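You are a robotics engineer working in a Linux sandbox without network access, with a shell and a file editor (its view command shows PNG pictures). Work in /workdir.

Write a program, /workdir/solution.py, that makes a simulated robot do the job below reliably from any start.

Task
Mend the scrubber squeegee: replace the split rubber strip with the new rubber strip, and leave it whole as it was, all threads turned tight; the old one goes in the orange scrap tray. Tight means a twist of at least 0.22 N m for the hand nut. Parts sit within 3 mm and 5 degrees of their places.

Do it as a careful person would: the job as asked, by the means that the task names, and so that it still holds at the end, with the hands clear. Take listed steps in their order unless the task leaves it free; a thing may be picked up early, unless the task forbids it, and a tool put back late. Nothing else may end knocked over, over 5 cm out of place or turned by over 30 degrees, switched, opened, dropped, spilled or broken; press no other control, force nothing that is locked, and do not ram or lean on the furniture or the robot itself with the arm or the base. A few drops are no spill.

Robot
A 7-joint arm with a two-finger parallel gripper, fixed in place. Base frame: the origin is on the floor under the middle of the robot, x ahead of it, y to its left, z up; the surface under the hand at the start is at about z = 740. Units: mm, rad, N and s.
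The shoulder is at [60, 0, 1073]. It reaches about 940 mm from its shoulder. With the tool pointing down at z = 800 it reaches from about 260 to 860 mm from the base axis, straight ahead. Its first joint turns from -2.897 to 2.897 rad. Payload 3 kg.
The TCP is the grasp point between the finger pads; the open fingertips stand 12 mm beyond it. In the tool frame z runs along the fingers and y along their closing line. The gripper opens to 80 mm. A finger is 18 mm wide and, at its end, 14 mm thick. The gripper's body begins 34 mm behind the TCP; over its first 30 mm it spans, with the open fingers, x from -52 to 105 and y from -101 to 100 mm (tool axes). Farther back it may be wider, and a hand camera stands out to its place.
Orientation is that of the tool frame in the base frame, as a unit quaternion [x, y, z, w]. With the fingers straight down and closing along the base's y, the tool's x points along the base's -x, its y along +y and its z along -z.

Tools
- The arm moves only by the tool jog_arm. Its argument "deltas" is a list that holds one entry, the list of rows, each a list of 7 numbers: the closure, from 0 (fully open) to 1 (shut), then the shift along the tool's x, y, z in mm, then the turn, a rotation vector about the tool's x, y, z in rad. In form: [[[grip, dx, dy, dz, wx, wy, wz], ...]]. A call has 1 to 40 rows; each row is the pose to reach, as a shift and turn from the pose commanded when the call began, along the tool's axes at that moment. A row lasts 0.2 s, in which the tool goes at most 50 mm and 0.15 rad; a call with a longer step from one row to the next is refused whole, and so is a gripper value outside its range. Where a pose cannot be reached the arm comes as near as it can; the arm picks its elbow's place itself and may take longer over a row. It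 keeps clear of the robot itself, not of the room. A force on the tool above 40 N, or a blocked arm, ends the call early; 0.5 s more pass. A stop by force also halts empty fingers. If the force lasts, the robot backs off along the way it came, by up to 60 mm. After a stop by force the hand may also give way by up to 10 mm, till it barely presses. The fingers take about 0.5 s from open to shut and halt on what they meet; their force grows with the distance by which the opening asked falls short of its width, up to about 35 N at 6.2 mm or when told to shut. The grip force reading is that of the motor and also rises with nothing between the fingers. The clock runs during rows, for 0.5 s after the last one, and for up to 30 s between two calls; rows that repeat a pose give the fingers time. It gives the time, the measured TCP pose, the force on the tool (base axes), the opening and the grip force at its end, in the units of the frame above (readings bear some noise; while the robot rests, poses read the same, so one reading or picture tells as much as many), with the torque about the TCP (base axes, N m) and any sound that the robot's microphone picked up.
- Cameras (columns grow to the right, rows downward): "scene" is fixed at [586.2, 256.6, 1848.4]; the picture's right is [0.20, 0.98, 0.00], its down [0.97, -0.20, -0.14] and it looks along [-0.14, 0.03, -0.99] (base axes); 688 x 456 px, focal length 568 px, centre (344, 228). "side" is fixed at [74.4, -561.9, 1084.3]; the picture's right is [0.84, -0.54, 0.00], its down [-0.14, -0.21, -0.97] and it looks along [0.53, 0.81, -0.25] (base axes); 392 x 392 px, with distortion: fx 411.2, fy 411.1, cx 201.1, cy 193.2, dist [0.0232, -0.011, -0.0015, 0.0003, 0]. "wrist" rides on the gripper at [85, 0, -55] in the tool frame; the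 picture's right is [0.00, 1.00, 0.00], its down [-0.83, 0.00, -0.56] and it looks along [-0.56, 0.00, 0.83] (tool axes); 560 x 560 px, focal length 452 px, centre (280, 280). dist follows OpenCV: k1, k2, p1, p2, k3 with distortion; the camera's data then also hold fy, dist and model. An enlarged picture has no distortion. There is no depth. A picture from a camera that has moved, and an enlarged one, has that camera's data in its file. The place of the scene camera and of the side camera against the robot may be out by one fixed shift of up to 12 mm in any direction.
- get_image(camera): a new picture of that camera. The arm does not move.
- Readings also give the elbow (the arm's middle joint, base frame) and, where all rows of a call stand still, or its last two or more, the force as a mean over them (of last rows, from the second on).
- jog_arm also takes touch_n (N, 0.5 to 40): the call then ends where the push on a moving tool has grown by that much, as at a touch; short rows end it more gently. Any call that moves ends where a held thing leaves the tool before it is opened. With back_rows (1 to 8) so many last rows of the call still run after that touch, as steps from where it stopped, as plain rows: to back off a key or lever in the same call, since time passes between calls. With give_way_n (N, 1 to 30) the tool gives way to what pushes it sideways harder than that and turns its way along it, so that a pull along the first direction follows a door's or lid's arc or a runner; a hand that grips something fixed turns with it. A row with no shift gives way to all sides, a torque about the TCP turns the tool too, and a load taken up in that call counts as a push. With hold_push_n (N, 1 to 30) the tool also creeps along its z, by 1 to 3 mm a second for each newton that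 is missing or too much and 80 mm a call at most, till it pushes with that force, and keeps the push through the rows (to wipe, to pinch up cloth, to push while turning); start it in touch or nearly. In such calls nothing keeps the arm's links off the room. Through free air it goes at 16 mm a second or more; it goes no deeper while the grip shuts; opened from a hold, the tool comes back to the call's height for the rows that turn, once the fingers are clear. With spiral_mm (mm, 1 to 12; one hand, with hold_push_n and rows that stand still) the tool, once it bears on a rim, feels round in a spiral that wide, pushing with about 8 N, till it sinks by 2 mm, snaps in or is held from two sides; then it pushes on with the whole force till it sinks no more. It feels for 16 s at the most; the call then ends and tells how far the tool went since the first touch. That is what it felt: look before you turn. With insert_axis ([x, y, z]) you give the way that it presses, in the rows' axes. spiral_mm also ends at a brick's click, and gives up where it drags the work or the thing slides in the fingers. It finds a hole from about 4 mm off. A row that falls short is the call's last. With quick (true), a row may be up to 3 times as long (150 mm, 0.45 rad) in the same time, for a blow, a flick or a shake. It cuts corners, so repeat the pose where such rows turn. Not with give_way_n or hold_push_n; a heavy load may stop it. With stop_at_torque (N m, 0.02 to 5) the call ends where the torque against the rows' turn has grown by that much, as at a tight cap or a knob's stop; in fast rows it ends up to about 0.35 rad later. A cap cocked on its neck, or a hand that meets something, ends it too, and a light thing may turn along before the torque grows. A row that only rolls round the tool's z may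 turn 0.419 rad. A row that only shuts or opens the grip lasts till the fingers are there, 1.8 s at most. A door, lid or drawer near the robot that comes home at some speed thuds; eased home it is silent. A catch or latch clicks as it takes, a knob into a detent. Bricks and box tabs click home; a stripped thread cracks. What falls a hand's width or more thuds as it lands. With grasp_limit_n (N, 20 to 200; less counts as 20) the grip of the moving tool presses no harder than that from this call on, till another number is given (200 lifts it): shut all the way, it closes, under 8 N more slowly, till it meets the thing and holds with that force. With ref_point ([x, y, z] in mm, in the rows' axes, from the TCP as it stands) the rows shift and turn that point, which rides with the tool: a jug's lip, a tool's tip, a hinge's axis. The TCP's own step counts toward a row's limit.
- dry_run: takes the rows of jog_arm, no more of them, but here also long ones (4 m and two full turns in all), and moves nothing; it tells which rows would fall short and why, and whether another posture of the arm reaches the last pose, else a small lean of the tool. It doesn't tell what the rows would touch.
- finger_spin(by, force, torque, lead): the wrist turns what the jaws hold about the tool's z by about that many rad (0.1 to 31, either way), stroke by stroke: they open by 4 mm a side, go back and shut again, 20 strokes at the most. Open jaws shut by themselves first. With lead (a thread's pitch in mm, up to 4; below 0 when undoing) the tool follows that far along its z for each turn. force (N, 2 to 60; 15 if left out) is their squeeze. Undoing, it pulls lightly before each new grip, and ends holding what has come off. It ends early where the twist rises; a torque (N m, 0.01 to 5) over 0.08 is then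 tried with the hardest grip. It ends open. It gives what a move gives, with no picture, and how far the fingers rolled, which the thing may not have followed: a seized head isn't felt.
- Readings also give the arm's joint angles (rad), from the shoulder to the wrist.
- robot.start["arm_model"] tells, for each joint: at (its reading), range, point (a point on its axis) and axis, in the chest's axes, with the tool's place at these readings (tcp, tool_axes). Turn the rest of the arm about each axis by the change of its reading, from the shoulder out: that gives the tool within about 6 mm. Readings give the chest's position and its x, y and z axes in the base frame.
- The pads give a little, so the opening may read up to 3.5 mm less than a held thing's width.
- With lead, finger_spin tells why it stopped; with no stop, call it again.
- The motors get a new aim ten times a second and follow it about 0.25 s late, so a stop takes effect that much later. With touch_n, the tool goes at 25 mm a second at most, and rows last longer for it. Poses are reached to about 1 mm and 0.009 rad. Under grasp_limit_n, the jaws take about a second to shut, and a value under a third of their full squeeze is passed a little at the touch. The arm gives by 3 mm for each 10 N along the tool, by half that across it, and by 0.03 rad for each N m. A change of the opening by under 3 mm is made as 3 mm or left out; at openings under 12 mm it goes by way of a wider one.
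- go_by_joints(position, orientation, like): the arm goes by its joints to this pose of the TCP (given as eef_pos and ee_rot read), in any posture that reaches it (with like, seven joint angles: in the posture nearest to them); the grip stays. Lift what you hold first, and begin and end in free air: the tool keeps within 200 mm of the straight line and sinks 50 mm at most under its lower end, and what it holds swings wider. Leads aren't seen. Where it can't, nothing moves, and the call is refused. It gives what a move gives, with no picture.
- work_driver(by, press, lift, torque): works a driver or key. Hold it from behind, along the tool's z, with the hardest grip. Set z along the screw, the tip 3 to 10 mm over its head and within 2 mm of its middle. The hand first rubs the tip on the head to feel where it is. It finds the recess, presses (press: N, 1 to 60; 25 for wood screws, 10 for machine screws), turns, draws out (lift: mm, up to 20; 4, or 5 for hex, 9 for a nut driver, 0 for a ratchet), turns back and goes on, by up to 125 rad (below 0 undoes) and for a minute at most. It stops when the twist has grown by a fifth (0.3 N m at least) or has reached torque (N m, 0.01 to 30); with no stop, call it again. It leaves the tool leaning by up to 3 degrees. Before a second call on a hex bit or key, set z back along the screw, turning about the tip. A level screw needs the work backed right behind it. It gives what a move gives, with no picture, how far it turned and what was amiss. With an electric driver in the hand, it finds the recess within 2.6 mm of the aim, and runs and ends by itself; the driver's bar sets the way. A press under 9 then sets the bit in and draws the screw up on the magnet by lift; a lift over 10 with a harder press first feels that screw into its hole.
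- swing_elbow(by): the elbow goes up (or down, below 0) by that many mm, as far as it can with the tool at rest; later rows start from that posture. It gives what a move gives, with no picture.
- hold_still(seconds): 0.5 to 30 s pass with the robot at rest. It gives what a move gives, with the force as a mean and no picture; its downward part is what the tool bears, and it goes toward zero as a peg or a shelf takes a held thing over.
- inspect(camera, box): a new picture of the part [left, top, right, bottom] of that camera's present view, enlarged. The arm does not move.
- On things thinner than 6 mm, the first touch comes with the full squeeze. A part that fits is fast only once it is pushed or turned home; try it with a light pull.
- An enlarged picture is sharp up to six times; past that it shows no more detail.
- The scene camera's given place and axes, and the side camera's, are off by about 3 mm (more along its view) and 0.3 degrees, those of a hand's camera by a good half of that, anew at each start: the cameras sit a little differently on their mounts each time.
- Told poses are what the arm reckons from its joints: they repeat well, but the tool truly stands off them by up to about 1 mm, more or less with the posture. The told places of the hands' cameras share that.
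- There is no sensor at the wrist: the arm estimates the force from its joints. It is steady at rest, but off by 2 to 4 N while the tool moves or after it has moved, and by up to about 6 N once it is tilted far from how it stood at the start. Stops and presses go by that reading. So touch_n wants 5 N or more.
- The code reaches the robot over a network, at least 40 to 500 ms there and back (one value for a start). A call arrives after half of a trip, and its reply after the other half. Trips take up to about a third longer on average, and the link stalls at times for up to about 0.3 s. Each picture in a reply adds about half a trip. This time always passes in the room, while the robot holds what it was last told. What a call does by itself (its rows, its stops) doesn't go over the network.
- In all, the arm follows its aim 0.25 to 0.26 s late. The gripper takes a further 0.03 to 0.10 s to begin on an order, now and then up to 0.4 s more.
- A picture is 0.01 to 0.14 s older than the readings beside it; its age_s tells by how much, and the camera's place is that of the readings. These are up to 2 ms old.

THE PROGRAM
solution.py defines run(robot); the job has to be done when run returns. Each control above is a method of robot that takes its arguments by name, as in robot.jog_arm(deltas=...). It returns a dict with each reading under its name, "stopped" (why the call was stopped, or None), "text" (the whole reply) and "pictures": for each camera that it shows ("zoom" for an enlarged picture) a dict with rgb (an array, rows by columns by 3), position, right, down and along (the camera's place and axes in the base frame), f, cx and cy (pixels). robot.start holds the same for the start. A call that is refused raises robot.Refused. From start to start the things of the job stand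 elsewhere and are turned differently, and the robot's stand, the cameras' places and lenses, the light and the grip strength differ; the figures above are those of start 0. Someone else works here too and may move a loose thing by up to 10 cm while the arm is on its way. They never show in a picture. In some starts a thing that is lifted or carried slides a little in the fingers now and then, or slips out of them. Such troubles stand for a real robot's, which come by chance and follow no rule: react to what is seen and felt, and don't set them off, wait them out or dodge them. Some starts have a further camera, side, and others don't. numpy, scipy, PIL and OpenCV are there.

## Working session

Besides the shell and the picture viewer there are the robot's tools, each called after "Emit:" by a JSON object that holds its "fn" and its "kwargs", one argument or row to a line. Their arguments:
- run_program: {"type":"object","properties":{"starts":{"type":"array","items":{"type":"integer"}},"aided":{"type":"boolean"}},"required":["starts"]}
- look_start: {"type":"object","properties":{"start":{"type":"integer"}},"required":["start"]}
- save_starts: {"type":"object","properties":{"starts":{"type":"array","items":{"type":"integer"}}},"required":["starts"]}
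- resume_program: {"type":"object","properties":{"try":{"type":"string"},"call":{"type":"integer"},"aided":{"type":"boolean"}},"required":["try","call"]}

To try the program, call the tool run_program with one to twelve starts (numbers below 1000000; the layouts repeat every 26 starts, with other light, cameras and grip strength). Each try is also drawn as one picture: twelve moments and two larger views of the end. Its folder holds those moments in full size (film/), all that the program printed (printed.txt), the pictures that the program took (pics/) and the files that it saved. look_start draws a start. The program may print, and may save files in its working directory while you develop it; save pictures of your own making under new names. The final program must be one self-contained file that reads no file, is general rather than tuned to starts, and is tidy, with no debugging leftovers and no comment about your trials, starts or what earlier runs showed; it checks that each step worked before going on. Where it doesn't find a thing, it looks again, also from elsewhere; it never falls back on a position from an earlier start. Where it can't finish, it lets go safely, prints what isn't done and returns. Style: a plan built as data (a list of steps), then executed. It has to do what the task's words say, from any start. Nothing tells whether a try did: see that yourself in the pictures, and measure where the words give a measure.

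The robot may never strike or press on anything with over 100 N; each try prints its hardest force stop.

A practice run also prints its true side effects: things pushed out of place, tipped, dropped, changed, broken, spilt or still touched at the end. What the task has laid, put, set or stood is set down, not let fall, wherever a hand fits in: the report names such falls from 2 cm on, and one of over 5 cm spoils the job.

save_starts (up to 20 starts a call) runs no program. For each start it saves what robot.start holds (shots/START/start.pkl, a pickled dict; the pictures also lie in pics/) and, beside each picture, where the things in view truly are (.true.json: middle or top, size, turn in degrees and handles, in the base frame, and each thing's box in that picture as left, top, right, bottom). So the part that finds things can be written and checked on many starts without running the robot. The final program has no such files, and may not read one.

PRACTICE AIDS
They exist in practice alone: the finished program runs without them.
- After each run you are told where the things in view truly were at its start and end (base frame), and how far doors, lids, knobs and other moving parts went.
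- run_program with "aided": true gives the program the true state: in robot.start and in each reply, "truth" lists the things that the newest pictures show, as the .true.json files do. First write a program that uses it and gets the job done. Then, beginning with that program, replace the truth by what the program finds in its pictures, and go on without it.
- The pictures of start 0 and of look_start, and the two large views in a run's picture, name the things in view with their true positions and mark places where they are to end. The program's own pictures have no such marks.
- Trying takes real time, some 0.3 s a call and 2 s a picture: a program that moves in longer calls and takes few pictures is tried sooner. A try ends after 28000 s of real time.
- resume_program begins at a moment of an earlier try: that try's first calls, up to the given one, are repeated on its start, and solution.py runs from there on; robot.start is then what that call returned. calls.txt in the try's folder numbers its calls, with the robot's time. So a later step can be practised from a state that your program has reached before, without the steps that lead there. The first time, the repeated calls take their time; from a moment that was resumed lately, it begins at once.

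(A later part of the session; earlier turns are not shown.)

```bash
cd /workdir; sed -n 1,450p src/f_job.py
```

```text
# ---------------------------------------------------------------- the job

CRUISE_Z, NUT_GRIP_DEPTH = 840.0, 4.0
GRIP_HEIGHT = {OLD: -1.0, NEW: -1.0, BAR: 2.7}
TIGHT_TWIST = 0.3
GAUGING_LOOKS = ((1.5, 15, 90), (1.5, 55, 90), (1.5, 0, 25), (0, 45, 42), (-1.5, 45, 42), (-1.5, 0, 25))
TIPPING_PITCHES = np.radians([52, -25])


def handy(lead, lean):
    """Whether a flat part can be laid on the studs with a grip this far ahead of its middle and leaning so much."""
    return LEAD - 12 < lead < LEAD + 35 and lean < 0.11


def opening_for(flat):
    return breadth(flat) + 9.0


def flat_grips(flat, at, turn, doubt=0.0):
    """Tool poses in reach for gripping a flat part, which may lie lower by some doubt, each with a cost."""
    for lead, pitch, roll in product([LEAD, 30, 55, 70, 90, *range(-140, 141, 20)], range(-20, 21, 5), range(-10, 11, 5)):
        place = at + turn @ [lead, middle(flat), GRIP_HEIGHT[flat]]
        place[2] = max(place[2] - doubt, TABLE_Z + FINGERTIP + 1.1 + 0.15 * abs(pitch) + 0.8 * abs(roll))
        tool = upright(bearing(turn[:, 0])) @ rotation(np.radians([roll, pitch, 0]))
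        if in_reach(place, tool[:, 2]):
            cost = abs(lead - LEAD) + 6 * max(abs(lead) - 90, 0) + 6 * abs(pitch) + 12 * abs(roll)
            yield place, tool, cost + (0 if handy(lead, np.radians(abs(pitch) + 2 * abs(roll))) else 100)


def on_stud(top):
    """The tool's place for turning a nut on its stud, with the fingertips clear of the bar."""
    return level(top, max(top[2] - NUT_GRIP_DEPTH, LOWEST_ON_STUD))


def nut_grips(top, heading, slant=0.0):
    """Tool poses in reach for gripping a nut, each with a cost: best at the given heading, the more so if it slants that way."""
    for turn, pitch in product(np.radians(np.arange(-180, 180, 15)), np.radians(np.arange(-20, 31, 10))):
        place, tool = top - NUT_GRIP_DEPTH * Z, upright(heading + turn) @ rotation([0, pitch, 0])
        if in_reach(place, tool[:, 2]):
            yield place, tool, 30 * abs(turn) + 200 * slant * np.sin(turn) ** 2 + 3000 * abs(pitch)


def lies_in(tray, pose):
    return (np.abs((corners(pose, extent(OLD)) - tray.at) @ frame(tray.yaw))[:, :2] <= [180, 55]).all()


class Job:
    """What is known about the things, and the actions that the plan is made of."""

    def __init__(self, robot):
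        self.robot, self.arm = robot, Arm(robot)
        self.mount, self.scene_shift = np.zeros(6), np.zeros(3)
        self.mounted, self.loose, self.dropped, self.hold = [OLD, BAR, *NUTS], {}, set(), None
        self.squeegee = self.table = None
        self.homes, self.tried = {}, []

    def note(self, thing, pose=None, dropped=False, mounted=False):
        """Record a thing as loose at a pose (dropped: it may lie anyhow), as mounted, or as neither."""
        self.mounted = [part for part in self.mounted if part is not thing] + [thing] * mounted
        self.dropped = self.dropped - {thing} | set([thing] * dropped)
        self.loose.pop(thing, None)
        if pose:
            self.loose[thing] = pose

    # ------------------------------------------------------------ looking

    def look(self):
        return View(self.robot.get_image(camera="wrist")["pictures"]["wrist"], self.mount, on_hand=True)

    def scene(self):
        view = View(self.robot.get_image(camera="scene")["pictures"]["scene"])
        view.at = view.at + self.scene_shift
        return view

    def lookouts(self):
        """Directions for the arm, those first in which it hides least of the table from the scene camera."""
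        view = View(self.robot.start["pictures"]["scene"])
        work = view.on_plane(view.centre, TABLE_Z)
        ahead = bearing(work - SHOULDER)
        zone = np.array([spot(Pose(work, ahead), u, v) for u, v in product((0, -200), np.linspace(-400, 400, 9))])

        def hiding(azimuth):
            hand = level(SHOULDER + HOME_RADIUS * axes(azimuth)[0], HOME_Z)
            shadows = view.on_plane(view.project(hand + np.outer([0, 120, 300], Z)), TABLE_Z)
            return shortfall(gap(shadows[:, None], zone).min(), 260) + 2000 * abs(azimuth - ahead)

        return sorted(set(np.clip(ahead + np.array([-1.3, -0.9, -0.45, 0.0, 0.45, 0.9, 1.3]), -1.9, 1.9)), key=hiding)

    def rise(self):
        """Take the hand up and back, clear of everything on the table."""
        arm = self.arm
        if arm.at[2] < HOME_Z - 100:
            with suppress(Trouble):
                arm.go(level(arm.aim_at, max(arm.aim_at[2], CRUISE_Z + 50)))
            with suppress(self.robot.Refused):
                arm.sweep(bearing(arm.at - SHOULDER), roll_middle(arm.at))

    def scenes(self):
        """Scene views with the arm out of the way in one direction after another."""
        self.rise()
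        for lookout in self.lookouts()[:4]:
            with suppress(self.robot.Refused):
                self.arm.sweep(lookout, lookout + ROLL_MIDDLE)
            yield self.scene()

    def survey(self):
        """Find everything afresh; what stays unseen is looked for by the hand camera where it was last."""
        views, found = [], set() if OLD in [*self.mounted, *self.loose] else {TRAY}
        for view in self.scenes():
            if self.table is None and not self.find_first(view):
                continue
            views.append(view)
            found |= {thing for thing in self.loose if thing not in found and self.find_again(thing, view)}
            if found >= set(self.loose):
                break
        if not views:
            raise Unseen("the squeegee, the new strip and the tray are not all to be seen")
        hidden = views[0].shadow(corners(pose, extent(thing), 5) for thing, pose in self.loose.items())
        pose, score = locate(views[0], squeegee_model(self.layers), self.squeegee, 130, 0.7, hidden)
        log("  survey squeegee", pose.at, np.degrees(pose.yaw), score)  # DEV
        if score > 0.6:
            self.squeegee = pose
        self.table = Table(views[0], self.squeegee, self.loose[TRAY], self.low_things())

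    def find_first(self, view):
        work = Pose(view.on_plane(view.centre, TABLE_Z), 0.0)
        self.squeegee, score = locate(view, squeegee_model(self.layers), work, 400, np.pi)
        for thing, top in ((NEW, REST_Z + NEW.thick), (TRAY, TRAY_RIM_Z)):
            near = Pose(level(self.squeegee.at, top), self.squeegee.yaw - np.pi / 2)
            self.loose[thing], fit = locate(view, model_of(thing, top), near, 650, np.pi / 2)
            score = min(score, fit - 0.1)
        return score > 0.6

    def find_again(self, thing, view):
        """Look for a loose thing near its last place, then all over the table."""
        last, hidden = self.loose[thing], self.lookalike(thing, view)
        others = [self.place_of(nut) for nut in NUTS if thing in NUTS and nut is not thing]
        for reach, swing, least in ((12, 0.05, 0.8), (130, 0.7, 0.55), (450, np.pi / 2, 0.7)):
            pose, score = locate(view, model_of(thing, last.at[2]), last, reach, 0 if thing in NUTS else swing, hidden, others)
            log("  survey" if score > least else "  unseen", thing.name, pose.at, np.degrees(pose.yaw), score)  # DEV
            if score > least:
                self.loose[thing] = pose
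                return True
        return False

    def lookalike(self, thing, view):
        """Where a view shows the squeegee, which is as dark as the bar; a bar that fell may well lie on it."""
        outlines = [corners(Pose(level(self.squeegee.at, z), self.squeegee.yaw), (HALF_LENGTH, v, 45.0), 2)
                    for z, v in ((TABLE_Z, -32.0), (BEAM_Z, -15.0))]
        return view.shadow([np.vstack(outlines)] if thing is BAR and thing not in self.dropped else [])

    @property
    def layers(self):
        return [part for part in self.mounted if part not in NUTS]

    @property
    def studs(self):
        return [spot(self.squeegee, u, 0, STUD_Z) for u in (-STUD_U, STUD_U)]

    @property
    def posts(self):
        """Points of the squeegee which the hand has to keep off when it is low: the studs, and the bar on them."""
        bar = [spot(self.squeegee, u, v) for u, v in product(np.linspace(-150, 150, 7), (-16, 16))]
        return bar if BAR in self.mounted else self.studs

    def place_of(self, nut):
        return self.loose[nut].at if nut in self.loose else spot(self.squeegee, nut.u, 0, NUT_SEAT_Z)

    def on_rest(self, thing):
        return thing is NEW and thing not in self.dropped and self.loose[NEW].at[2] > REST_Z

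    def seat(self, flat):
        return Pose(level(self.squeegee.at, flat.seat + flat.thick), self.squeegee.yaw)

    def is_seated(self, flat, at, turn):
        """Whether a flat part lies in line with the studs and so low that they must go through its holes."""
        seat = self.seat(flat)
        return all((np.abs((at + u * turn[:, 0] - seat.at) @ frame(seat.yaw)) < [STUD_U + 30, 5, 3]).all() for u in (0, STUD_U))

    def find_near(self, thing, guess, view, hidden=None, shape=None):
        """A thing's pose in a view of the hand camera, by its colour and its shape from above."""
        pose, score = locate(view, model_of(shape or thing, guess.at[2]), guess, 60, 0 if thing in NUTS else 0.3, hidden)
        log("  near", thing.name, pose.at, np.degrees(pose.yaw), score)  # DEV
        if score < (0.35 if thing in self.dropped and thing not in NUTS else 0.55):
            raise Missing(f"the {thing.name} is not where it was")
        return pose

    def look_from(self, point, heading, back, above):
        self.travel(*within_reach(point, point - back * axes(heading)[0] + above * Z, upright(heading)))
        return self.look()

    def find_nut(self, nut, heading):
        """The middle of a nut's top from two looks, which leave the hand over it."""
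        top, back = self.place_of(nut), 50
        if nut in self.loose:
            self.dropped.add(nut)
            heading, back = heading_of(self.clearest(nut, nut_grips(top, heading), NUT_OPENING + 2)[1]), 20
        high = self.look_from(top, heading, back, 85)
        first = see_nut(high, self.find_near(nut, Pose(top, 0.0), high).at)
        low = self.look_from(first, heading, 0, 25)
        top = cross_rays([(high, first), (low, see_nut(low, first, 9.0))])
        log("  nut", first, top)  # DEV
        if shows_boss(low, top):
            self.note(nut, Pose(top, heading), dropped=True)
            raise Flipped(f"the {nut.name} is upside down")
        if nut in self.loose and gap(top, spot(self.squeegee, nut.u)) < 10 and NUT_SEAT_Z - 2 < top[2] < NUT_FREE_Z + 2:
            self.note(nut, mounted=True)
        elif nut in self.loose:
            raised = bool(top[2] > TABLE_Z + nut.thick + 2.5)
            top[2] = top[2] if raised else TABLE_Z + nut.thick
            self.note(nut, Pose(top, heading), dropped=raised)
        return top

    def find_fallen(self, nut, heading):
        """The middle of a nut that may lie anyhow, the way from there to its hole's mouth, and whether it is on its side."""
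        near = level(self.place_of(nut), BEAM_Z)
        views = [self.look_from(level(near, CRUISE_Z), heading, back, 30) for back in (40, -35)]
        centres, mouths, spreads = zip(*(see_knob(view, near) for view in views))
        centre, mouth = (cross_rays(zip(views, points)) for points in (centres, mouths))
        (narrow, wide), ways = np.linalg.eigh(spreads[0])
        log("  dropped nut", centre, mouth - centre, np.sqrt(narrow / wide), np.degrees(bearing(ways[:, 0])))  # DEV
        if not TABLE_Z < centre[2] < NUT_FREE_Z:
            raise Unseen(f"the look at the {nut.name} makes no sense")
        on_side = narrow < 0.8 ** 2 * wide
        return centre, 8 * np.r_[ways[:, 0], 0] if on_side else mouth - centre, on_side

    def find_flat(self, flat):
        """Place and axes of a loose flat part, which may lie raised, aslant or upside down, from two looks."""
        pose, fell, lowest = self.loose[flat], flat in self.dropped, TABLE_Z + flat.thick
        high = self.look_from(spot(pose, 110), pose.yaw, 0, 150)
        try:
            self.loose[flat] = pose = self.find_near(flat, pose, high, self.lookalike(flat, high))
        except Missing:
            edge = flat._replace(front=middle(flat) - 4, back=middle(flat) + 4)
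            top = Pose(level(pose.at, TABLE_Z + breadth(flat)), pose.yaw)
            self.note(flat, self.find_near(flat, top, high, self.lookalike(flat, high), edge), dropped=True)
            raise Unseen(f"the {flat.name} stands on edge") from None
        at, turn = pose.at, frame(pose.yaw)
        if fell:
            at, turn = see_edges(high, flat, at, turn, 7.0)
            pose = self.find_near(flat, Pose(level(at, max(at[2], lowest)), pose.yaw), high)
            at, turn = (at + ((pose.at - at) @ turn[:, 0]) * turn[:, 0], turn) if at[2] > lowest else (pose.at, frame(pose.yaw))
            log("  rough", at, np.degrees([bearing(turn[:, 0]), turn[2, 0]]), np.ravel(see_edges.last))  # DEV
        place, tool, _ = self.clearest(flat, flat_grips(flat, at, turn))
        self.travel(level(place, max(place[2] + 50, CRUISE_Z if fell else 0)), tool)
        low = self.look()
        at, turn = see_edges(low, flat, at, turn)
        for see in (see_hole, see_flipped) if fell else (see_hole,):
            with suppress(Unseen):
                at, turn = see(low, flat, at, turn)
                break
        else:
            hole_in_sight = (place - at) @ turn[:, 0] > LEAD - 15
            if hole_in_sight and not fell or fell and self.tried:
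                raise Unseen(f"the hole of the {flat.name} is not where it should be")
        log("  flat", at, np.degrees([bearing(turn[:, 0]), turn[2, 0]]), np.ravel(see_edges.last))  # DEV
        if not TABLE_Z - 4 < at[2] - flat.thick < STUD_Z + 8 or abs(turn[2, 0]) > 0.35:
            raise Unseen(f"the look at the {flat.name} makes no sense")
        raised = bool((fell or pose.at[2] > lowest) and at[2] + HALF_LENGTH * abs(turn[2, 0]) > lowest + 4)
        if not raised:
            at, turn = level(at, lowest), frame(bearing(turn[:, 0]))
        if self.is_seated(flat, at, turn):
            self.note(flat, mounted=True)
        else:
            self.note(flat, Pose(at, bearing(turn[:, 0])), dropped=fell and raised)
        if raised and not fell:
            self.homes[flat] = self.loose[flat]
        return at, turn

    def find_stud(self, u, view):
        return see_stud(view, spot(self.squeegee, u, 0, STUD_Z), BEAM_Z + sum(part.thick for part in self.layers))

    def find_studs(self, back, across):
        """Measure the squeegee's pose by its studs, with the hand about this far behind and beside each."""
        for behind in (back, back + 15, back - 15):
            views = []
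            for u in (-STUD_U, STUD_U):
                self.travel(spot(self.squeegee, u - behind, across, CRUISE_Z - 10), self.tool_for(self.squeegee)[1])
                views.append(self.look())
            with suppress(Unseen):
                tops = [self.find_stud(u, view) for u, view in zip((-STUD_U, STUD_U), views)]
                log("  studs", tops, gap(*tops))  # DEV
                if abs(gap(*tops) - 2 * STUD_U) < 1.3:
                    self.squeegee = Pose(level(np.mean(tops, axis=0), TABLE_Z), bearing(tops[1] - tops[0]))
                    return
        raise Unseen("the studs are not where they should be")

    def see_held(self):
        """Measure how the held thing sits in the fingers, where it may have slid; tell its place and axes."""
        view, (thing, offset, turn) = self.look(), self.hold
        at, turn = view.tool_at + view.tool_axes @ offset, view.tool_axes @ turn
        if thing in NUTS:
            at = see_nut(view, at + (2 - offset[2]) * view.tool_axes[:, 2], 11.0, view.tool_axes.T[1:])
        else:
            at, turn = see_hole(view, thing, *see_edges(view, thing, at, turn, 6.0))
        self.hold = self.hold._replace(offset=(at - view.tool_at) @ view.tool_axes, axes=view.tool_axes.T @ turn)
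        log("  held", thing.name, self.hold.offset, np.degrees(rotation_vector(self.hold.axes @ upright(0))))  # DEV
        return at, turn

    def nut_top(self, swing):
        """The middle of the top of the nut between the fingers, seen before and after a swing round it."""
        sightings = []
        for angle in (0.0, swing):
            if angle:
                self.arm.swing(angle)
            view = self.look()
            sightings.append((view, see_nut(view, view.tool_at + NUT_GRIP_DEPTH * Z, 7.0, view.tool_axes.T[1:])))
        log("  nut top", cross_rays(sightings), self.arm.at)  # DEV
        return cross_rays(sightings)

    # ------------------------------------------------------------ moving and handling

    def tool_for(self, pose):
        """The tool's pose that brings the held thing, level, to a pose."""
        if self.hold is None:
            return pose.at, upright(pose.yaw)
        turn = frame(pose.yaw) @ self.hold.axes.T
        return pose.at - turn @ self.hold.offset, turn

    @property
    def lead(self):
        """How far ahead of the held thing's middle the fingers are."""
        return -self.hold.offset @ self.hold.axes[:, 0]

    @property
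    def lean(self):
        """How far the tool leans when the held thing is level."""
        return np.linalg.norm(self.hold.axes[:2, 2])

    @property
    def threaded(self):
        """Whether the held thing is a nut so low on a stud that lifting it would lift the squeegee."""
        top = self.arm.at + self.arm.axes @ self.hold.offset
        return self.hold.thing in NUTS and top[2] < NUT_FREE_Z + 2.5 and gap(np.array(self.studs), top).min() < 20

    def travel(self, at, turn):
        """Go to a pose of the tool: straight if it is near, else up, across the table and down."""
        arm = self.arm
        if arm.at[2] > HOME_Z - 20:
            arm.sweep(bearing(at - SHOULDER), heading_of(turn))
        start, end = Pose(arm.aim_at, heading_of(arm.aim_axes)), Pose(at, heading_of(turn))
        if gap(start.at, at) > 60 or abs(wrap(end.yaw - start.yaw)) > 0.3:
            heights = np.maximum([start.at[2], at[2]], CRUISE_Z)
            if start.at[2] < heights[0] - 12:
                arm.go(level(start.at, heights[0]))
            if gap(start.at, at) > 220 or self.hold and abs(wrap(end.yaw - start.yaw)) > 2:
                via = self.table.half_way(load_discs(self.hold.thing, self.lead) if self.hold else HAND, start, end)
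                arm.go(level(via.at, heights.mean()), frame(via.yaw - end.yaw) @ turn)
            if at[2] < heights[1] - 12:
                arm.go(level(at, heights[1]), turn)
        arm.go(at, turn)

    def low_things(self, but=None):
        """Poses and extents of the loose parts and of the rest that the new strip lay on."""
        boxes = [(pose, extent(thing)) for thing, pose in self.loose.items() if thing not in (but, TRAY)]
        rest = self.homes.get(NEW)
        if rest and rest.at[2] > REST_Z:
            boxes += [(Pose(spot(rest, u), rest.yaw), box) for u, box in REST_PARTS]
        return boxes

    def obstacles(self, thing):
        return self.table.obstacles(self.low_things(but=thing), self.squeegee, self.loose[TRAY])

    def clearest(self, thing, grips, opening=0.0, shift=0.0):
        """The best of some grips and its cost. With an opening, the room for fingers and hand counts, after some shift."""
        grips = list(grips)
        if not grips:
            raise Trouble(f"the {thing.name} is out of reach")
        places, tools, costs = (np.array(part) for part in zip(*grips))
        places, headings = places + shift, np.array([heading_of(tool) for tool in tools])
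        if opening:
            room = self.table.room(self.obstacles(thing), finger_discs(opening, 9), places, headings)
            costs = costs + 4 * np.minimum(shortfall(room, 4), 150)
            if not self.on_rest(thing):
                posts = self.posts if places[:, 2].min() < BEAM_Z else ()
                costs = costs + np.minimum(0.3 * self.table.hand_cost(places, headings, posts), 4000)
            for grip in self.tried:
                costs = costs + 1000 * (gap(places, grip.at) + 30 * np.abs(np.sin(headings - grip.yaw)) < 18)
        return places[costs.argmin()], tools[costs.argmin()], costs.min()

    def drag(self, flat, shift):
        """Press the shut fingertips on a loose flat part and take it along by a shift, if the hand has room for it."""
        arm, pose = self.arm, self.loose[flat]
        along, across, turns = np.mgrid[-130:131:10, -8:9:8, 0:4].reshape(3, -1)
        places, headings = spot(pose, along[:, None], middle(flat) + across[:, None], BEAM_Z), pose.yaw + turns * np.pi / 2
        room = self.table.room(self.obstacles(flat), finger_discs(0, 8), places, headings)
        costs = (np.abs(along) + 5 * np.abs(across) + 2 * shortfall(room, 0)
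                 + sum(self.table.hand_cost(places + share * shift, headings, self.posts) for share in np.linspace(0, 1, 4)))
        place, heading = places[costs.argmin()], headings[costs.argmin()]
        log("  press", shift @ frame(pose.yaw), along[costs.argmin()], across[costs.argmin()], turns[costs.argmin()], costs.min())  # DEV
        if costs.min() > 4000:
            return
        self.travel(level(place, CRUISE_Z + 5), upright(heading))
        arm.open(0)
        arm.feel(TABLE_Z + FINGERTIP + 1 - arm.aim_at[2], touch=6)
        touched, (u, v, _) = arm.at[2] - FINGERTIP, (place - self.squeegee.at) @ frame(self.squeegee.yaw)
        on_squeegee = abs(u) < HALF_LENGTH and -20 < v < 60 and touched < flat.seat + flat.thick + 3
        log("  touched", touched, u, v)  # DEV
        if touched > TABLE_Z + 2.5 and not on_squeegee:
            arm.drag(shift)
            self.note(flat, Pose(level(pose.at + shift, TABLE_Z + flat.thick), pose.yaw), dropped=True)
            if abs(arm.at[2] - FINGERTIP - TABLE_Z - breadth(flat)) < 2.5:
                self.lay_over(flat)
        arm.go(level(arm.aim_at, CRUISE_Z))
        arm.open(80)
        self.tried = []

    def way_out(self, flat):
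        """The shift that gives the fingers room beside a loose flat part; none if they have it, or it would take things along."""
        pose, field = self.loose[flat], self.obstacles(flat)
        by_squeegee = pose.at[2] < TRAY_RIM_Z and self.table.room(self.table.berth, body_discs(flat), pose.at, pose.yaw) < 0
        if lies_in(self.loose[TRAY], pose) or pose.at[2] > TABLE_Z + flat.thick and not by_squeegee and len(self.tried) < 3:
            return np.zeros(3)
        grips, shifts = list(flat_grips(flat, pose.at, frame(pose.yaw))), DRAGS @ np.array(axes(pose.yaw))
        costs = [self.clearest(flat, grips, opening_for(flat), shift)[2] + self.table.drag_cost(field, flat, pose, shift)
                 for shift in shifts]
        costs[0] += 1000 if len(self.tried) > 1 else -250
        log("  drag costs", np.round(costs))  # DEV
        return shifts[np.argmin(costs)]

    def way_down(self, flat):
        """The shift across a flat part that brings it down where it leans: away from the squeegee and the table's edge."""
        pose, field, table = self.loose[flat], self.obstacles(flat), self.table

        def cost_of(shift):
            rooms = [table.room(distances, body_discs(flat), pose.at + shift, pose.yaw) for distances in (table.berth, table.top)]
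            return 0.1 * table.drag_cost(field, flat, pose, shift) + shortfall(np.array(rooms), 40).sum()

        return min((side * axes(pose.yaw)[1] for side in (-45, 45)), key=cost_of)

    def lay_over(self, flat):
        """Lay over a flat part that stands on edge under the hand: grip it by its top, lean it past its balance and let go."""
        arm, pose, shift, top = self.arm, self.loose[flat], self.way_down(flat), TABLE_Z + breadth(flat)
        at, turn = level(arm.aim_at, top + FINGERTIP - 7), upright(pose.yaw)
        arm.go(at + 25 * Z)
        self.lower_onto(top, at, turn, flat.thick + 24)
        arm.shut(flat.thick - 4, flat.thick + 3)
        arm.go(at + 5 * Z + shift / 4, rotation(0.52 * np.cross(Z, shift) / np.linalg.norm(shift)) @ turn, touch_n=12)
        self.note(flat, Pose(level(pose.at + shift / 3, TABLE_Z + flat.thick), pose.yaw), dropped=True)
        self.let_go()
        arm.go(level(arm.aim_at, CRUISE_Z), turn)

    def find_free(self, flat):
        """Place and axes of a loose flat part, once it lies on its face with room for the fingers beside it."""
        for count in range(5):
            try:
                at, turn = self.find_flat(flat)
            except Unseen as unseen:
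```

```bash
cd /workdir; sed -n 451,906p src/f_job.py
```

```text
                log("  awry", unseen)  # DEV
                if isinstance(unseen, Missing) or flat not in self.dropped:
                    raise
                if count % 2:
                    self.drag(flat, self.way_down(flat))
                continue
            if flat in self.mounted or self.on_rest(flat) or not (shift := self.way_out(flat)).any():
                return at, turn
            self.drag(flat, shift)
        return self.find_flat(flat)

    def lower_onto(self, top_z, at, turn, opening):
        """Bring the open fingers down round a thing whose top is at some height."""
        self.tried.append(Pose(at, heading_of(turn)))
        self.arm.open(opening)
        self.travel(at + 25 * Z, turn)
        if self.arm.feel(at[2] - self.arm.aim_at[2]) > max(4.0, top_z - at[2] + FINGERTIP - 5):
            raise Trouble("the fingers came down on something")

    def take(self, thing, at, turn):
        """Lift the thing in the grip, which has this place and these axes, clear of what it lay on."""
        arm, tool_at = self.arm, self.arm.at
        if thing in NUTS and thing not in self.dropped:
            view = self.look()
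            with suppress(Unseen):
                at, tool_at = see_nut(view, at), view.tool_at
        self.hold = Hold(thing, (at - tool_at) @ arm.axes, arm.axes.T @ turn)
        arm.loaded, tried, self.tried = True, self.tried, []
        if arm.feel(30, touch=10):
            arm.feel(tool_at[2] - arm.aim_at[2])
            self.hold, self.tried = None, tried
            raise Trouble(f"the {thing.name} does not come free")
        self.note(thing)
        with suppress(Unseen):
            self.see_held()

    def pick_flat(self, flat):
        width, opening = breadth(flat), opening_for(flat)
        if flat in self.mounted:
            self.find_studs(45, middle(flat))
            at, turn = self.seat(flat).at, frame(self.squeegee.yaw)
        else:
            at, turn = self.find_free(flat)
        grips = flat_grips(flat, at, turn, flat.thick - 7 * (len(self.tried) % 3) if flat in self.dropped else 0.0)
        place, tool, _ = self.clearest(flat, grips, opening if flat in self.loose else 0.0)
        log("  grip cost", _)  # DEV
        self.lower_onto((at + ((place - at) @ turn[:, 0]) * turn[:, 0])[2], place, tool, opening)
        try:
            self.arm.shut(width - 6, width + 3)
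        except Trouble:
            if flat in self.loose and abs(self.arm.met - flat.thick) < 2.5:
                self.lay_over(flat)
            raise
        self.take(flat, at, turn)

    def pick_handy(self, flat):
        """Pick up a flat part with a grip that suits the studs; where it lies too awkwardly, lay it elsewhere first."""
        for put_down in (self.put_back, self.park):
            self.pick_flat(flat)
            if handy(self.lead, self.lean):
                return
            put_down()
            self.survey()
        raise Trouble(f"the {flat.name} cannot be gripped well where it lies")

    def square_up(self):
        """Regrip a nut that is held by single lobes, so that each finger has two."""
        if self.arm.width > 32.3:
            self.arm.swing(np.pi / 8)
            self.arm.shut(24, 38)

    def grip_nut(self, nut, heading):
        """Find a nut that stands upright and grip it; tell its top."""
        top = self.find_nut(nut, heading)
        at, turn = on_stud(top), upright(heading)
        if nut in self.loose:
            at, turn, _ = self.clearest(nut, nut_grips(top, self.loose[nut].yaw), NUT_OPENING + 2)
        self.lower_onto(top[2], at, turn, NUT_OPENING + 2)
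        self.arm.shut(28, 36)
        self.square_up()
        return top

    def tip_over(self, pose):
        """Tip a nut on the table a quarter turn ahead: grip it with the hand leaning one way, set it down leaning the other."""
        arm, at = self.arm, spot(pose, -3, 0, TABLE_Z + 16)
        before, after = (upright(pose.yaw) @ rotation([0, pitch, 0]) for pitch in TIPPING_PITCHES)
        self.lower_onto(pose.at[2], at, before, NUT_OPENING + 2)
        arm.shut(28, 36)
        arm.go(at + 22 * Z)
        arm.go(at + 22 * Z, after)
        arm.feel(-25, touch=6)
        log("  tipped", arm.at, arm.width)  # DEV
        self.let_go()

    def retrieve(self, nut):
        """Bring a nut that fell to stand upright, on a free spot unless it does so on the table or on its stud."""
        for _ in range(4):
            heading = roll_middle(self.place_of(nut)) - np.pi / 2
            centre, axis, on_side = self.find_fallen(nut, heading)
            top, slant, tips = centre + 7 * Z, gap(axis, 0), int(on_side)
            self.note(nut, Pose(top, heading), dropped=True)
            if slant < 2:
                try:
                    top = self.find_nut(nut, heading)
                except Flipped:
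                    top, tips = self.loose[nut].at, 2
            if nut not in self.dropped:
                return
            at, turn, _ = self.clearest(nut, nut_grips(top, bearing(axis), slant), NUT_OPENING + 2)
            self.lower_onto(top[2], at, turn, NUT_OPENING + 2)
            self.arm.shut(24, 38)
            if not on_side:
                self.square_up()
            self.take(nut, top, frame(heading_of(self.arm.axes)))
            if not tips:
                return self.park()
            free = self.table.tipping_spot(self.obstacles(nut), Pose(at, heading_of(turn)))
            log("  tipping spot", free.at, np.degrees(free.yaw), (free.at - self.squeegee.at) @ frame(self.squeegee.yaw), Table.last)  # DEV
            self.set_down(Pose(level(free.at, TABLE_Z + nut.thick), free.yaw))
            self.dropped.add(nut)
            for _ in range(tips):
                self.tip_over(self.loose[nut])
            self.survey()
        raise Trouble(f"the {nut.name} does not come to stand upright")

    def let_go(self, room=14.0):
        self.hold = None
        self.arm.open(self.arm.width + room)
        self.arm.go(self.arm.aim_at + 30 * Z, pace=10.0)

    def set_down(self, pose, room=14.0):
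        """Lower the held thing till it, or the fingertips beside it, rest at a pose, and let go."""
        thing, (at, turn) = self.hold.thing, self.tool_for(pose)
        lowest = pose.at[2] - thing.thick + FINGERTIP
        self.travel(level(at, max(at[2], lowest) + 40), turn)
        with suppress(Unseen):
            self.see_held()
        at, turn = self.tool_for(pose)
        self.arm.go(level(at, max(at[2], lowest) + 30), turn)
        short = self.arm.feel(-38, touch=6) - 8
        log("  set down short", short)  # DEV
        if short > 12 or short < -7 and pose.at[2] - thing.thick < REST_Z - 5:
            raise Trouble(f"the {thing.name} did not come to rest where it should")
        self.note(thing, pose)
        self.homes[thing] = pose
        if at[2] < lowest:
            self.arm.go(self.arm.aim_at + 2 * Z)
        self.let_go(room)

    def park(self):
        """Set the held thing down on a free spot of the table; a nut leaves room for the bar and before the squeegee."""
        thing, hand, taken = self.hold.thing, Pose(self.arm.at, heading_of(self.arm.axes)), ()
        if thing in NUTS:
            hand = Pose(hand.at, self.squeegee.yaw - np.pi / 2)
        if thing in NUTS and OLD in self.mounted:
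            bar = self.table.free_spot(BAR, LEAD, Pose(spot(self.squeegee, LEAD), self.squeegee.yaw), self.studs)
            self.homes[BAR] = Pose(spot(bar, -LEAD, 0, TABLE_Z + BAR.thick), bar.yaw)
            front = [spot(self.squeegee, u, -70) for u in range(-150, 151, 50)]
            taken = [*discs_at(load_discs(BAR, LEAD), bar.at, bar.yaw), *front]
        free = self.table.free_spot(thing, self.lead, hand, self.posts, taken)
        log("  park", free.at, np.degrees(free.yaw), (free.at - self.squeegee.at) @ frame(self.squeegee.yaw), Table.last)  # DEV
        across = 0.0 if thing in NUTS else -middle(thing)
        self.set_down(Pose(spot(free, -self.lead, across, TABLE_Z + thing.thick), free.yaw))

    def put_back(self):
        """Set the held thing down at its own place, if that is still free and in reach, or else on a free spot."""
        thing = self.hold.thing
        if thing in self.homes:
            home = self.homes[thing]
            at, turn = self.tool_for(home)
            others = [pose.at for other, pose in self.loose.items() if other in NUTS]
            middles = discs_at(body_discs(thing), home.at, home.yaw)
            free = all(gap(middles, other).min() > 38 for other in others)
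            free &= all((gap(discs_at(HAND, at, heading_of(turn)), post) > HAND[:, 2]).all() for post in self.posts)
            if free and in_reach(at, turn[:, 2]) and in_reach(spot(home, LEAD)):
                return self.set_down(home)
        return self.park()

    def carry_to_tray(self):
        """Carry the held strip over the tray; if the tray does not show beside it, draw back for the scene camera."""
        tray = self.loose[TRAY]
        self.travel(*self.tool_for(Pose(spot(tray, 115 - self.lead, -middle(OLD), TRAY_RIM_Z + 35), tray.yaw)))
        view = self.look()
        near = Pose(view.tool_at + view.tool_axes @ self.hold.offset + (self.lead + 10) * view.tool_axes[:, 0], tray.yaw)
        hidden = view.shadow([corners(near, (80, OLD.front, OLD.back), 2)])
        seen, score = locate(view, model_of(TRAY, TRAY_RIM_Z), tray, 60, 0.02, hidden)
        log("  tray", seen.at - tray.at, np.degrees(seen.yaw - tray.yaw), score)  # DEV
        if score > 0.6 and gap(seen.at, tray.at) < 12:
            self.loose[TRAY] = seen
        else:
            self.travel(*self.tool_for(Pose(level(self.squeegee.at, CRUISE_Z), self.squeegee.yaw)))
            self.find_again(TRAY, self.scene())

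    def free_hand(self):
        """After trouble: set down what is still held, or note where it fell or sticks; open the fingers and rise."""
        arm = self.arm
        if self.hold and arm.loaded and not self.threaded:
            with suppress(Trouble):
                arm.go(level(arm.aim_at, max(arm.aim_at[2], CRUISE_Z)), pace=10.0)
                self.put_back()
            with suppress(Trouble):
                if arm.loaded:
                    arm.feel(TABLE_Z + 5 - arm.aim_at[2], touch=6)
        if self.hold:
            thing, offset, turn = self.hold
            at = level(arm.at + arm.axes @ offset, TABLE_Z + thing.thick)
            self.note(thing, Pose(at, bearing((arm.axes @ turn)[:, 0])), dropped=True)
            self.hold = None
        if arm.closure == 1:
            self.let_go()

    def line_up(self, goal, holes):
        """Bring the held thing's holes, which lie this far along it, to their places in a goal pose."""
        arm = self.arm
        at, turn = self.tool_for(goal)
        self.travel(at + 20 * Z, turn)
        for allowed in (0.0, 0.6, 0.7, 0.9, 1.1, 1.1, 1.2, 1.3):
            at, turn = self.see_held()
            if not handy(LEAD, self.lean):
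                raise Trouble(f"the {self.hold.thing.name} sits askew in the fingers")
            misses = np.array([at + u * turn[:, 0] - spot(goal, u) for u in holes])
            miss, off_level = gap(misses, 0).max(), np.abs(misses[:, 2]).max()
            log("  miss", miss, misses, np.degrees(wrap(bearing(turn[:, 0]) - goal.yaw)))  # DEV
            if miss > 2.5 or off_level > 2:
                arm.go(*self.tool_for(goal))
            elif miss > allowed:
                yaw = wrap(goal.yaw - bearing(turn[:, 0])) if len(holes) > 1 else 0.0
                swivel = frame(FINE_TURN * round(yaw / FINE_TURN))
                shift = (goal.at - arm.at - swivel @ (at - arm.at)) * FLAT @ arm.axes
                arm.go(arm.aim_at + arm.aim_axes @ (FINE_SHIFT * np.round(shift / FINE_SHIFT)), swivel @ arm.aim_axes)
            else:
                return at
        raise Trouble(f"the {self.hold.thing.name} does not line up with the studs")

    def spin(self, way, half_turns):
        """Turn a nut by half turns, way +1 to tighten and -1 to undo; it stays in the grip."""
        for count in range(half_turns):
            if count:
                self.arm.swing(-way * np.pi)
            self.arm.screw(way * np.pi)

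    def centre_on(self, top):
        self.arm.go(on_stud(top), upright(heading_of(self.arm.aim_axes)))

    def spin_and_see(self, way, half_turns):
        """Spin a nut, then centre the open fingers on it for more; tell its top."""
        self.spin(way, half_turns)
        top = self.nut_top(-way * np.pi)
        self.centre_on(top)
        return top

    def undo(self, top):
        """Unscrew the nut in the grip till it is off its thread; tell its top."""
        for _ in range(3):
            half_turns = int(2 * (NUT_FREE_Z - top[2]) / THREAD_PITCH) - 1
            if half_turns > 1:
                top = self.spin_and_see(-1, half_turns)
        if top[2] < NUT_FREE_Z - 1.5 * THREAD_PITCH:
            raise Trouble("the nut does not come undone")
        self.arm.swing(0.0)
        self.centre_on(level(top, NUT_FREE_Z - 2 * THREAD_PITCH))
        self.spin(-1, 4)
        return level(top, NUT_FREE_Z)

    def set_on_stud(self, nut):
        """Set the held nut on the tip of its stud and centre the open fingers on it; tell its top."""
        arm, stud = self.arm, spot(self.squeegee, nut.u, 0, STUD_Z)
        heading = roll_middle(stud) + np.pi / 2
        stud = self.find_stud(nut.u, self.look_from(stud, heading, 45, 38))
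        hovering = self.line_up(Pose(stud + (nut.thick + 4) * Z, heading), (0.0,))
        arm.press(hovering[2] - NUT_FREE_Z + 1)
        top, _ = self.see_held()
        log("  nut short", top - level(stud, NUT_FREE_Z))  # DEV
        if top[2] > NUT_FREE_Z + 1.7:
            arm.feel_round()
            top, _ = self.see_held()
            log("  nut short spiral", top - level(stud, NUT_FREE_Z))  # DEV
        if not self.threaded or gap(top, stud) > 3:
            raise Trouble("the nut does not sit where its stud was")
        self.note(nut, mounted=True)
        self.hold = None
        arm.open(NUT_OPENING)
        self.centre_on(level(stud, NUT_FREE_Z))
        return level(stud, NUT_FREE_Z)

    def tighten(self):
        """Turn a nut on in small steps till it twists back hard. The first steps, with open fingers, tell the idle reading."""
        arm, twists, turned, step = self.arm, [], 0.0, 0.1
        for _ in range(12):
            arm.swing(step)
            twists.append(arm.twist)
        arm.swing(-step * len(twists))
        log("  idle", twists)  # DEV
        arm.shut(28, 36)
        settled = arm.width
        for _ in range(130):
            arm.screw(step)
            turned, settled = turned + step, min(settled, arm.width)
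            twists.append(arm.twist)
            twist = np.mean(twists[-4:]) - np.median(twists[:-4])
            log(f"{arm.twist:.2f}/{arm.width - settled:.1f}", end=" ")  # DEV
            if twist >= TIGHT_TWIST or twist >= 0.2 and arm.width > settled + 0.8:
                log("\n  tight", np.median(twists[:-4]), twist)  # DEV
                return
            if turned > np.pi + (1.0 if twist > 0.08 else 0.0):
                arm.swing(-np.pi)
                arm.shut(28, 36)
                turned, settled = turned - np.pi, arm.width
        raise Trouble("the nut does not come tight")

    # ------------------------------------------------------------ actions of the plan

    def gauge_cameras(self):
        """Correct both cameras' told places by looks at the nuts from several sides."""
        sightings, tops, coarse = [], [], np.array([self.place_of(nut) for nut in NUTS])
        for k, nut in enumerate(NUTS):
            top = coarse[k]
            for n, (turn, back, above) in enumerate(GAUGING_LOOKS):
                view = self.look_from(top, roll_middle(top) + turn * (1 - 2 * k), back, above)
                top = see_nut(view, top if n else self.find_near(nut, Pose(top, 0.0), view).at)
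                sightings.append((view.picture, view.project(top), k))
            tops.append(top)
        self.mount, tops = fit_mount(sightings, tops)
        log("  mount", self.mount * [1, 1, 1, 1000, 1000, 1000], tops, gap(*tops), tops - coarse)  # DEV
        self.survey()
        log("  still", np.array([self.place_of(nut) for nut in NUTS]) - coarse)  # DEV
        if abs(gap(*tops) - 2 * STUD_U) > 1.5 or gap(np.array([self.place_of(nut) for nut in NUTS]), coarse).max() > 8:
            raise Trouble("the squeegee has moved")
        self.scene_shift = (tops - coarse).mean(0) * FLAT

    def take_off_nut(self, nut):
        if nut in self.dropped:
            self.retrieve(nut)
        if nut in self.mounted:
            top = self.undo(self.grip_nut(nut, roll_middle(self.place_of(nut)) - np.pi / 2))
            self.take(nut, top, frame(heading_of(self.arm.axes)))
            self.park()

    def take_off_bar(self):
        if BAR in self.dropped:
            self.find_free(BAR)
        if BAR in self.mounted:
            self.pick_flat(BAR)
            self.park()
        elif BAR in self.dropped:
            self.pick_flat(BAR)
            self.put_back()

    def scrap_old_strip(self):
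        inside = OLD in self.loose and lies_in(self.loose[TRAY], self.loose[OLD])
        if not inside or OLD in self.dropped:
            if inside:
                self.note(OLD, self.loose[OLD]._replace(at=level(self.loose[OLD].at, TRAY_FLOOR_Z + OLD.thick)))
            self.pick_flat(OLD)
            self.carry_to_tray()
            tray = self.loose[TRAY]
            self.set_down(Pose(spot(tray, 0, -middle(OLD), TRAY_FLOOR_Z + OLD.thick), tray.yaw), room=4.0)
        view = self.look_from(spot(self.loose[OLD], 110), self.loose[OLD].yaw, 0, 150)
        self.loose[OLD] = strip = self.find_near(OLD, self.loose[OLD], view)
        self.loose[TRAY] = self.find_near(TRAY, self.loose[TRAY], view, view.shadow([corners(strip, extent(OLD), 2)]))
        if not lies_in(self.loose[TRAY], strip):
            self.dropped.add(OLD)
            raise Trouble("the split strip does not lie in the tray")
        self.note(OLD)

    def lay_on(self, flat):
        if flat in self.dropped:
            self.find_free(flat)
        if flat in self.mounted:
            return
        self.pick_handy(flat)
        self.find_studs(30, flat.front - flat.back - 7)
        seated = self.seat(flat)
        hovering = self.line_up(Pose(level(seated.at, STUD_Z + flat.thick + 5), seated.yaw), (-STUD_U, STUD_U))
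        short = self.arm.press(10)
        view = self.look()
        expected = view.tool_axes @ self.hold.axes
        _, tilted = see_edges(view, flat, view.tool_at + view.tool_axes @ self.hold.offset, expected)
        log("  threading", short, np.degrees(tilted[2, 0] - expected[2, 0]))  # DEV
        if short > 2 or abs(tilted[2, 0] - expected[2, 0]) > 0.015:
            raise Trouble(f"the {flat.name} does not go over the studs")
        short = self.arm.press(hovering[2] - 10 + short - seated.at[2] + 5) - 5
        log("  laid short", short)  # DEV
        self.note(flat, seated, dropped=True)
        self.let_go()
        self.arm.go(level(self.arm.aim_at, CRUISE_Z))
        at, turn = see_edges(self.look(), flat, seated.at, frame(seated.yaw))
        log("  laid", at - seated.at, np.degrees([wrap(bearing(turn[:, 0]) - seated.yaw), turn[2, 0]]))  # DEV
        if not self.is_seated(flat, at, turn):
            raise Trouble(f"the {flat.name} is not in its seat")
        self.note(flat, mounted=True)

    def screw_on_nut(self, nut):
        if nut in self.dropped:
            self.retrieve(nut)
        top = self.grip_nut(nut, self.loose[nut].yaw if nut in self.loose else roll_middle(self.place_of(nut)) + np.pi / 2)
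        if nut in self.loose:
            self.take(nut, top, frame(heading_of(self.arm.axes)))
            top = self.set_on_stud(nut)
        for _ in range(3):
            half_turns = int(2 * (top[2] - NUT_SEAT_Z) / THREAD_PITCH - 1.5)
            if half_turns > 0:
                top = self.spin_and_see(+1, half_turns)
        if top[2] > NUT_SEAT_Z + 1.5 * THREAD_PITCH:
            raise Trouble("the nut does not take the thread")
        self.tighten()
        self.let_go()
        if self.find_nut(nut, heading_of(self.arm.axes))[2] > NUT_SEAT_Z + 1.5 * THREAD_PITCH:
            raise Trouble("the nut is not down on the bar")

    def stand_clear(self):
        """The survey before this action has taken the hand away; all that is left is to check."""
        if set(self.mounted) != {NEW, BAR, *NUTS}:
            raise Trouble("the squeegee is not whole")


PLAN = [
    Step("gauge the cameras", Job.gauge_cameras, ()),
    Step("take off the first hand nut", Job.take_off_nut, (NUTS[0],)),
    Step("take off the second hand nut", Job.take_off_nut, (NUTS[1],)),
    Step("take off the clamp bar", Job.take_off_bar, ()),
    Step("put the split strip in the scrap tray", Job.scrap_old_strip, ()),
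    Step("lay the new strip on the studs", Job.lay_on, (NEW,)),
    Step("lay the clamp bar on the studs", Job.lay_on, (BAR,)),
    Step("screw the first hand nut on tight", Job.screw_on_nut, (NUTS[0],)),
    Step("screw the second hand nut on tight", Job.screw_on_nut, (NUTS[1],)),
    Step("stand clear", Job.stand_clear, ()),
]
ATTEMPTS = 10


def carry_out(job, step):
    """Try a step, each time from a fresh survey; a fit to an unusable picture counts as trouble too."""
    for _ in range(ATTEMPTS):
        try:
            job.free_hand()
            job.survey()
            step.action(job, *step.args)
            return True
        except (Trouble, job.robot.Refused, ValueError, cv2.error) as trouble:
            print(f"{step.name}: {trouble}")
            log_trouble()  # DEV
    return False


def run(robot):
    job = Job(robot)
    for number, step in enumerate(PLAN):
        log("STEP", step.name)  # DEV
        if not carry_out(job, step):
            with suppress(Trouble, robot.Refused, ValueError, cv2.error):
                job.free_hand()
                job.rise()
            print("Not done:", "; ".join(left.name for left in PLAN[number:]))
            return
    print("The squeegee is mended.")
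```

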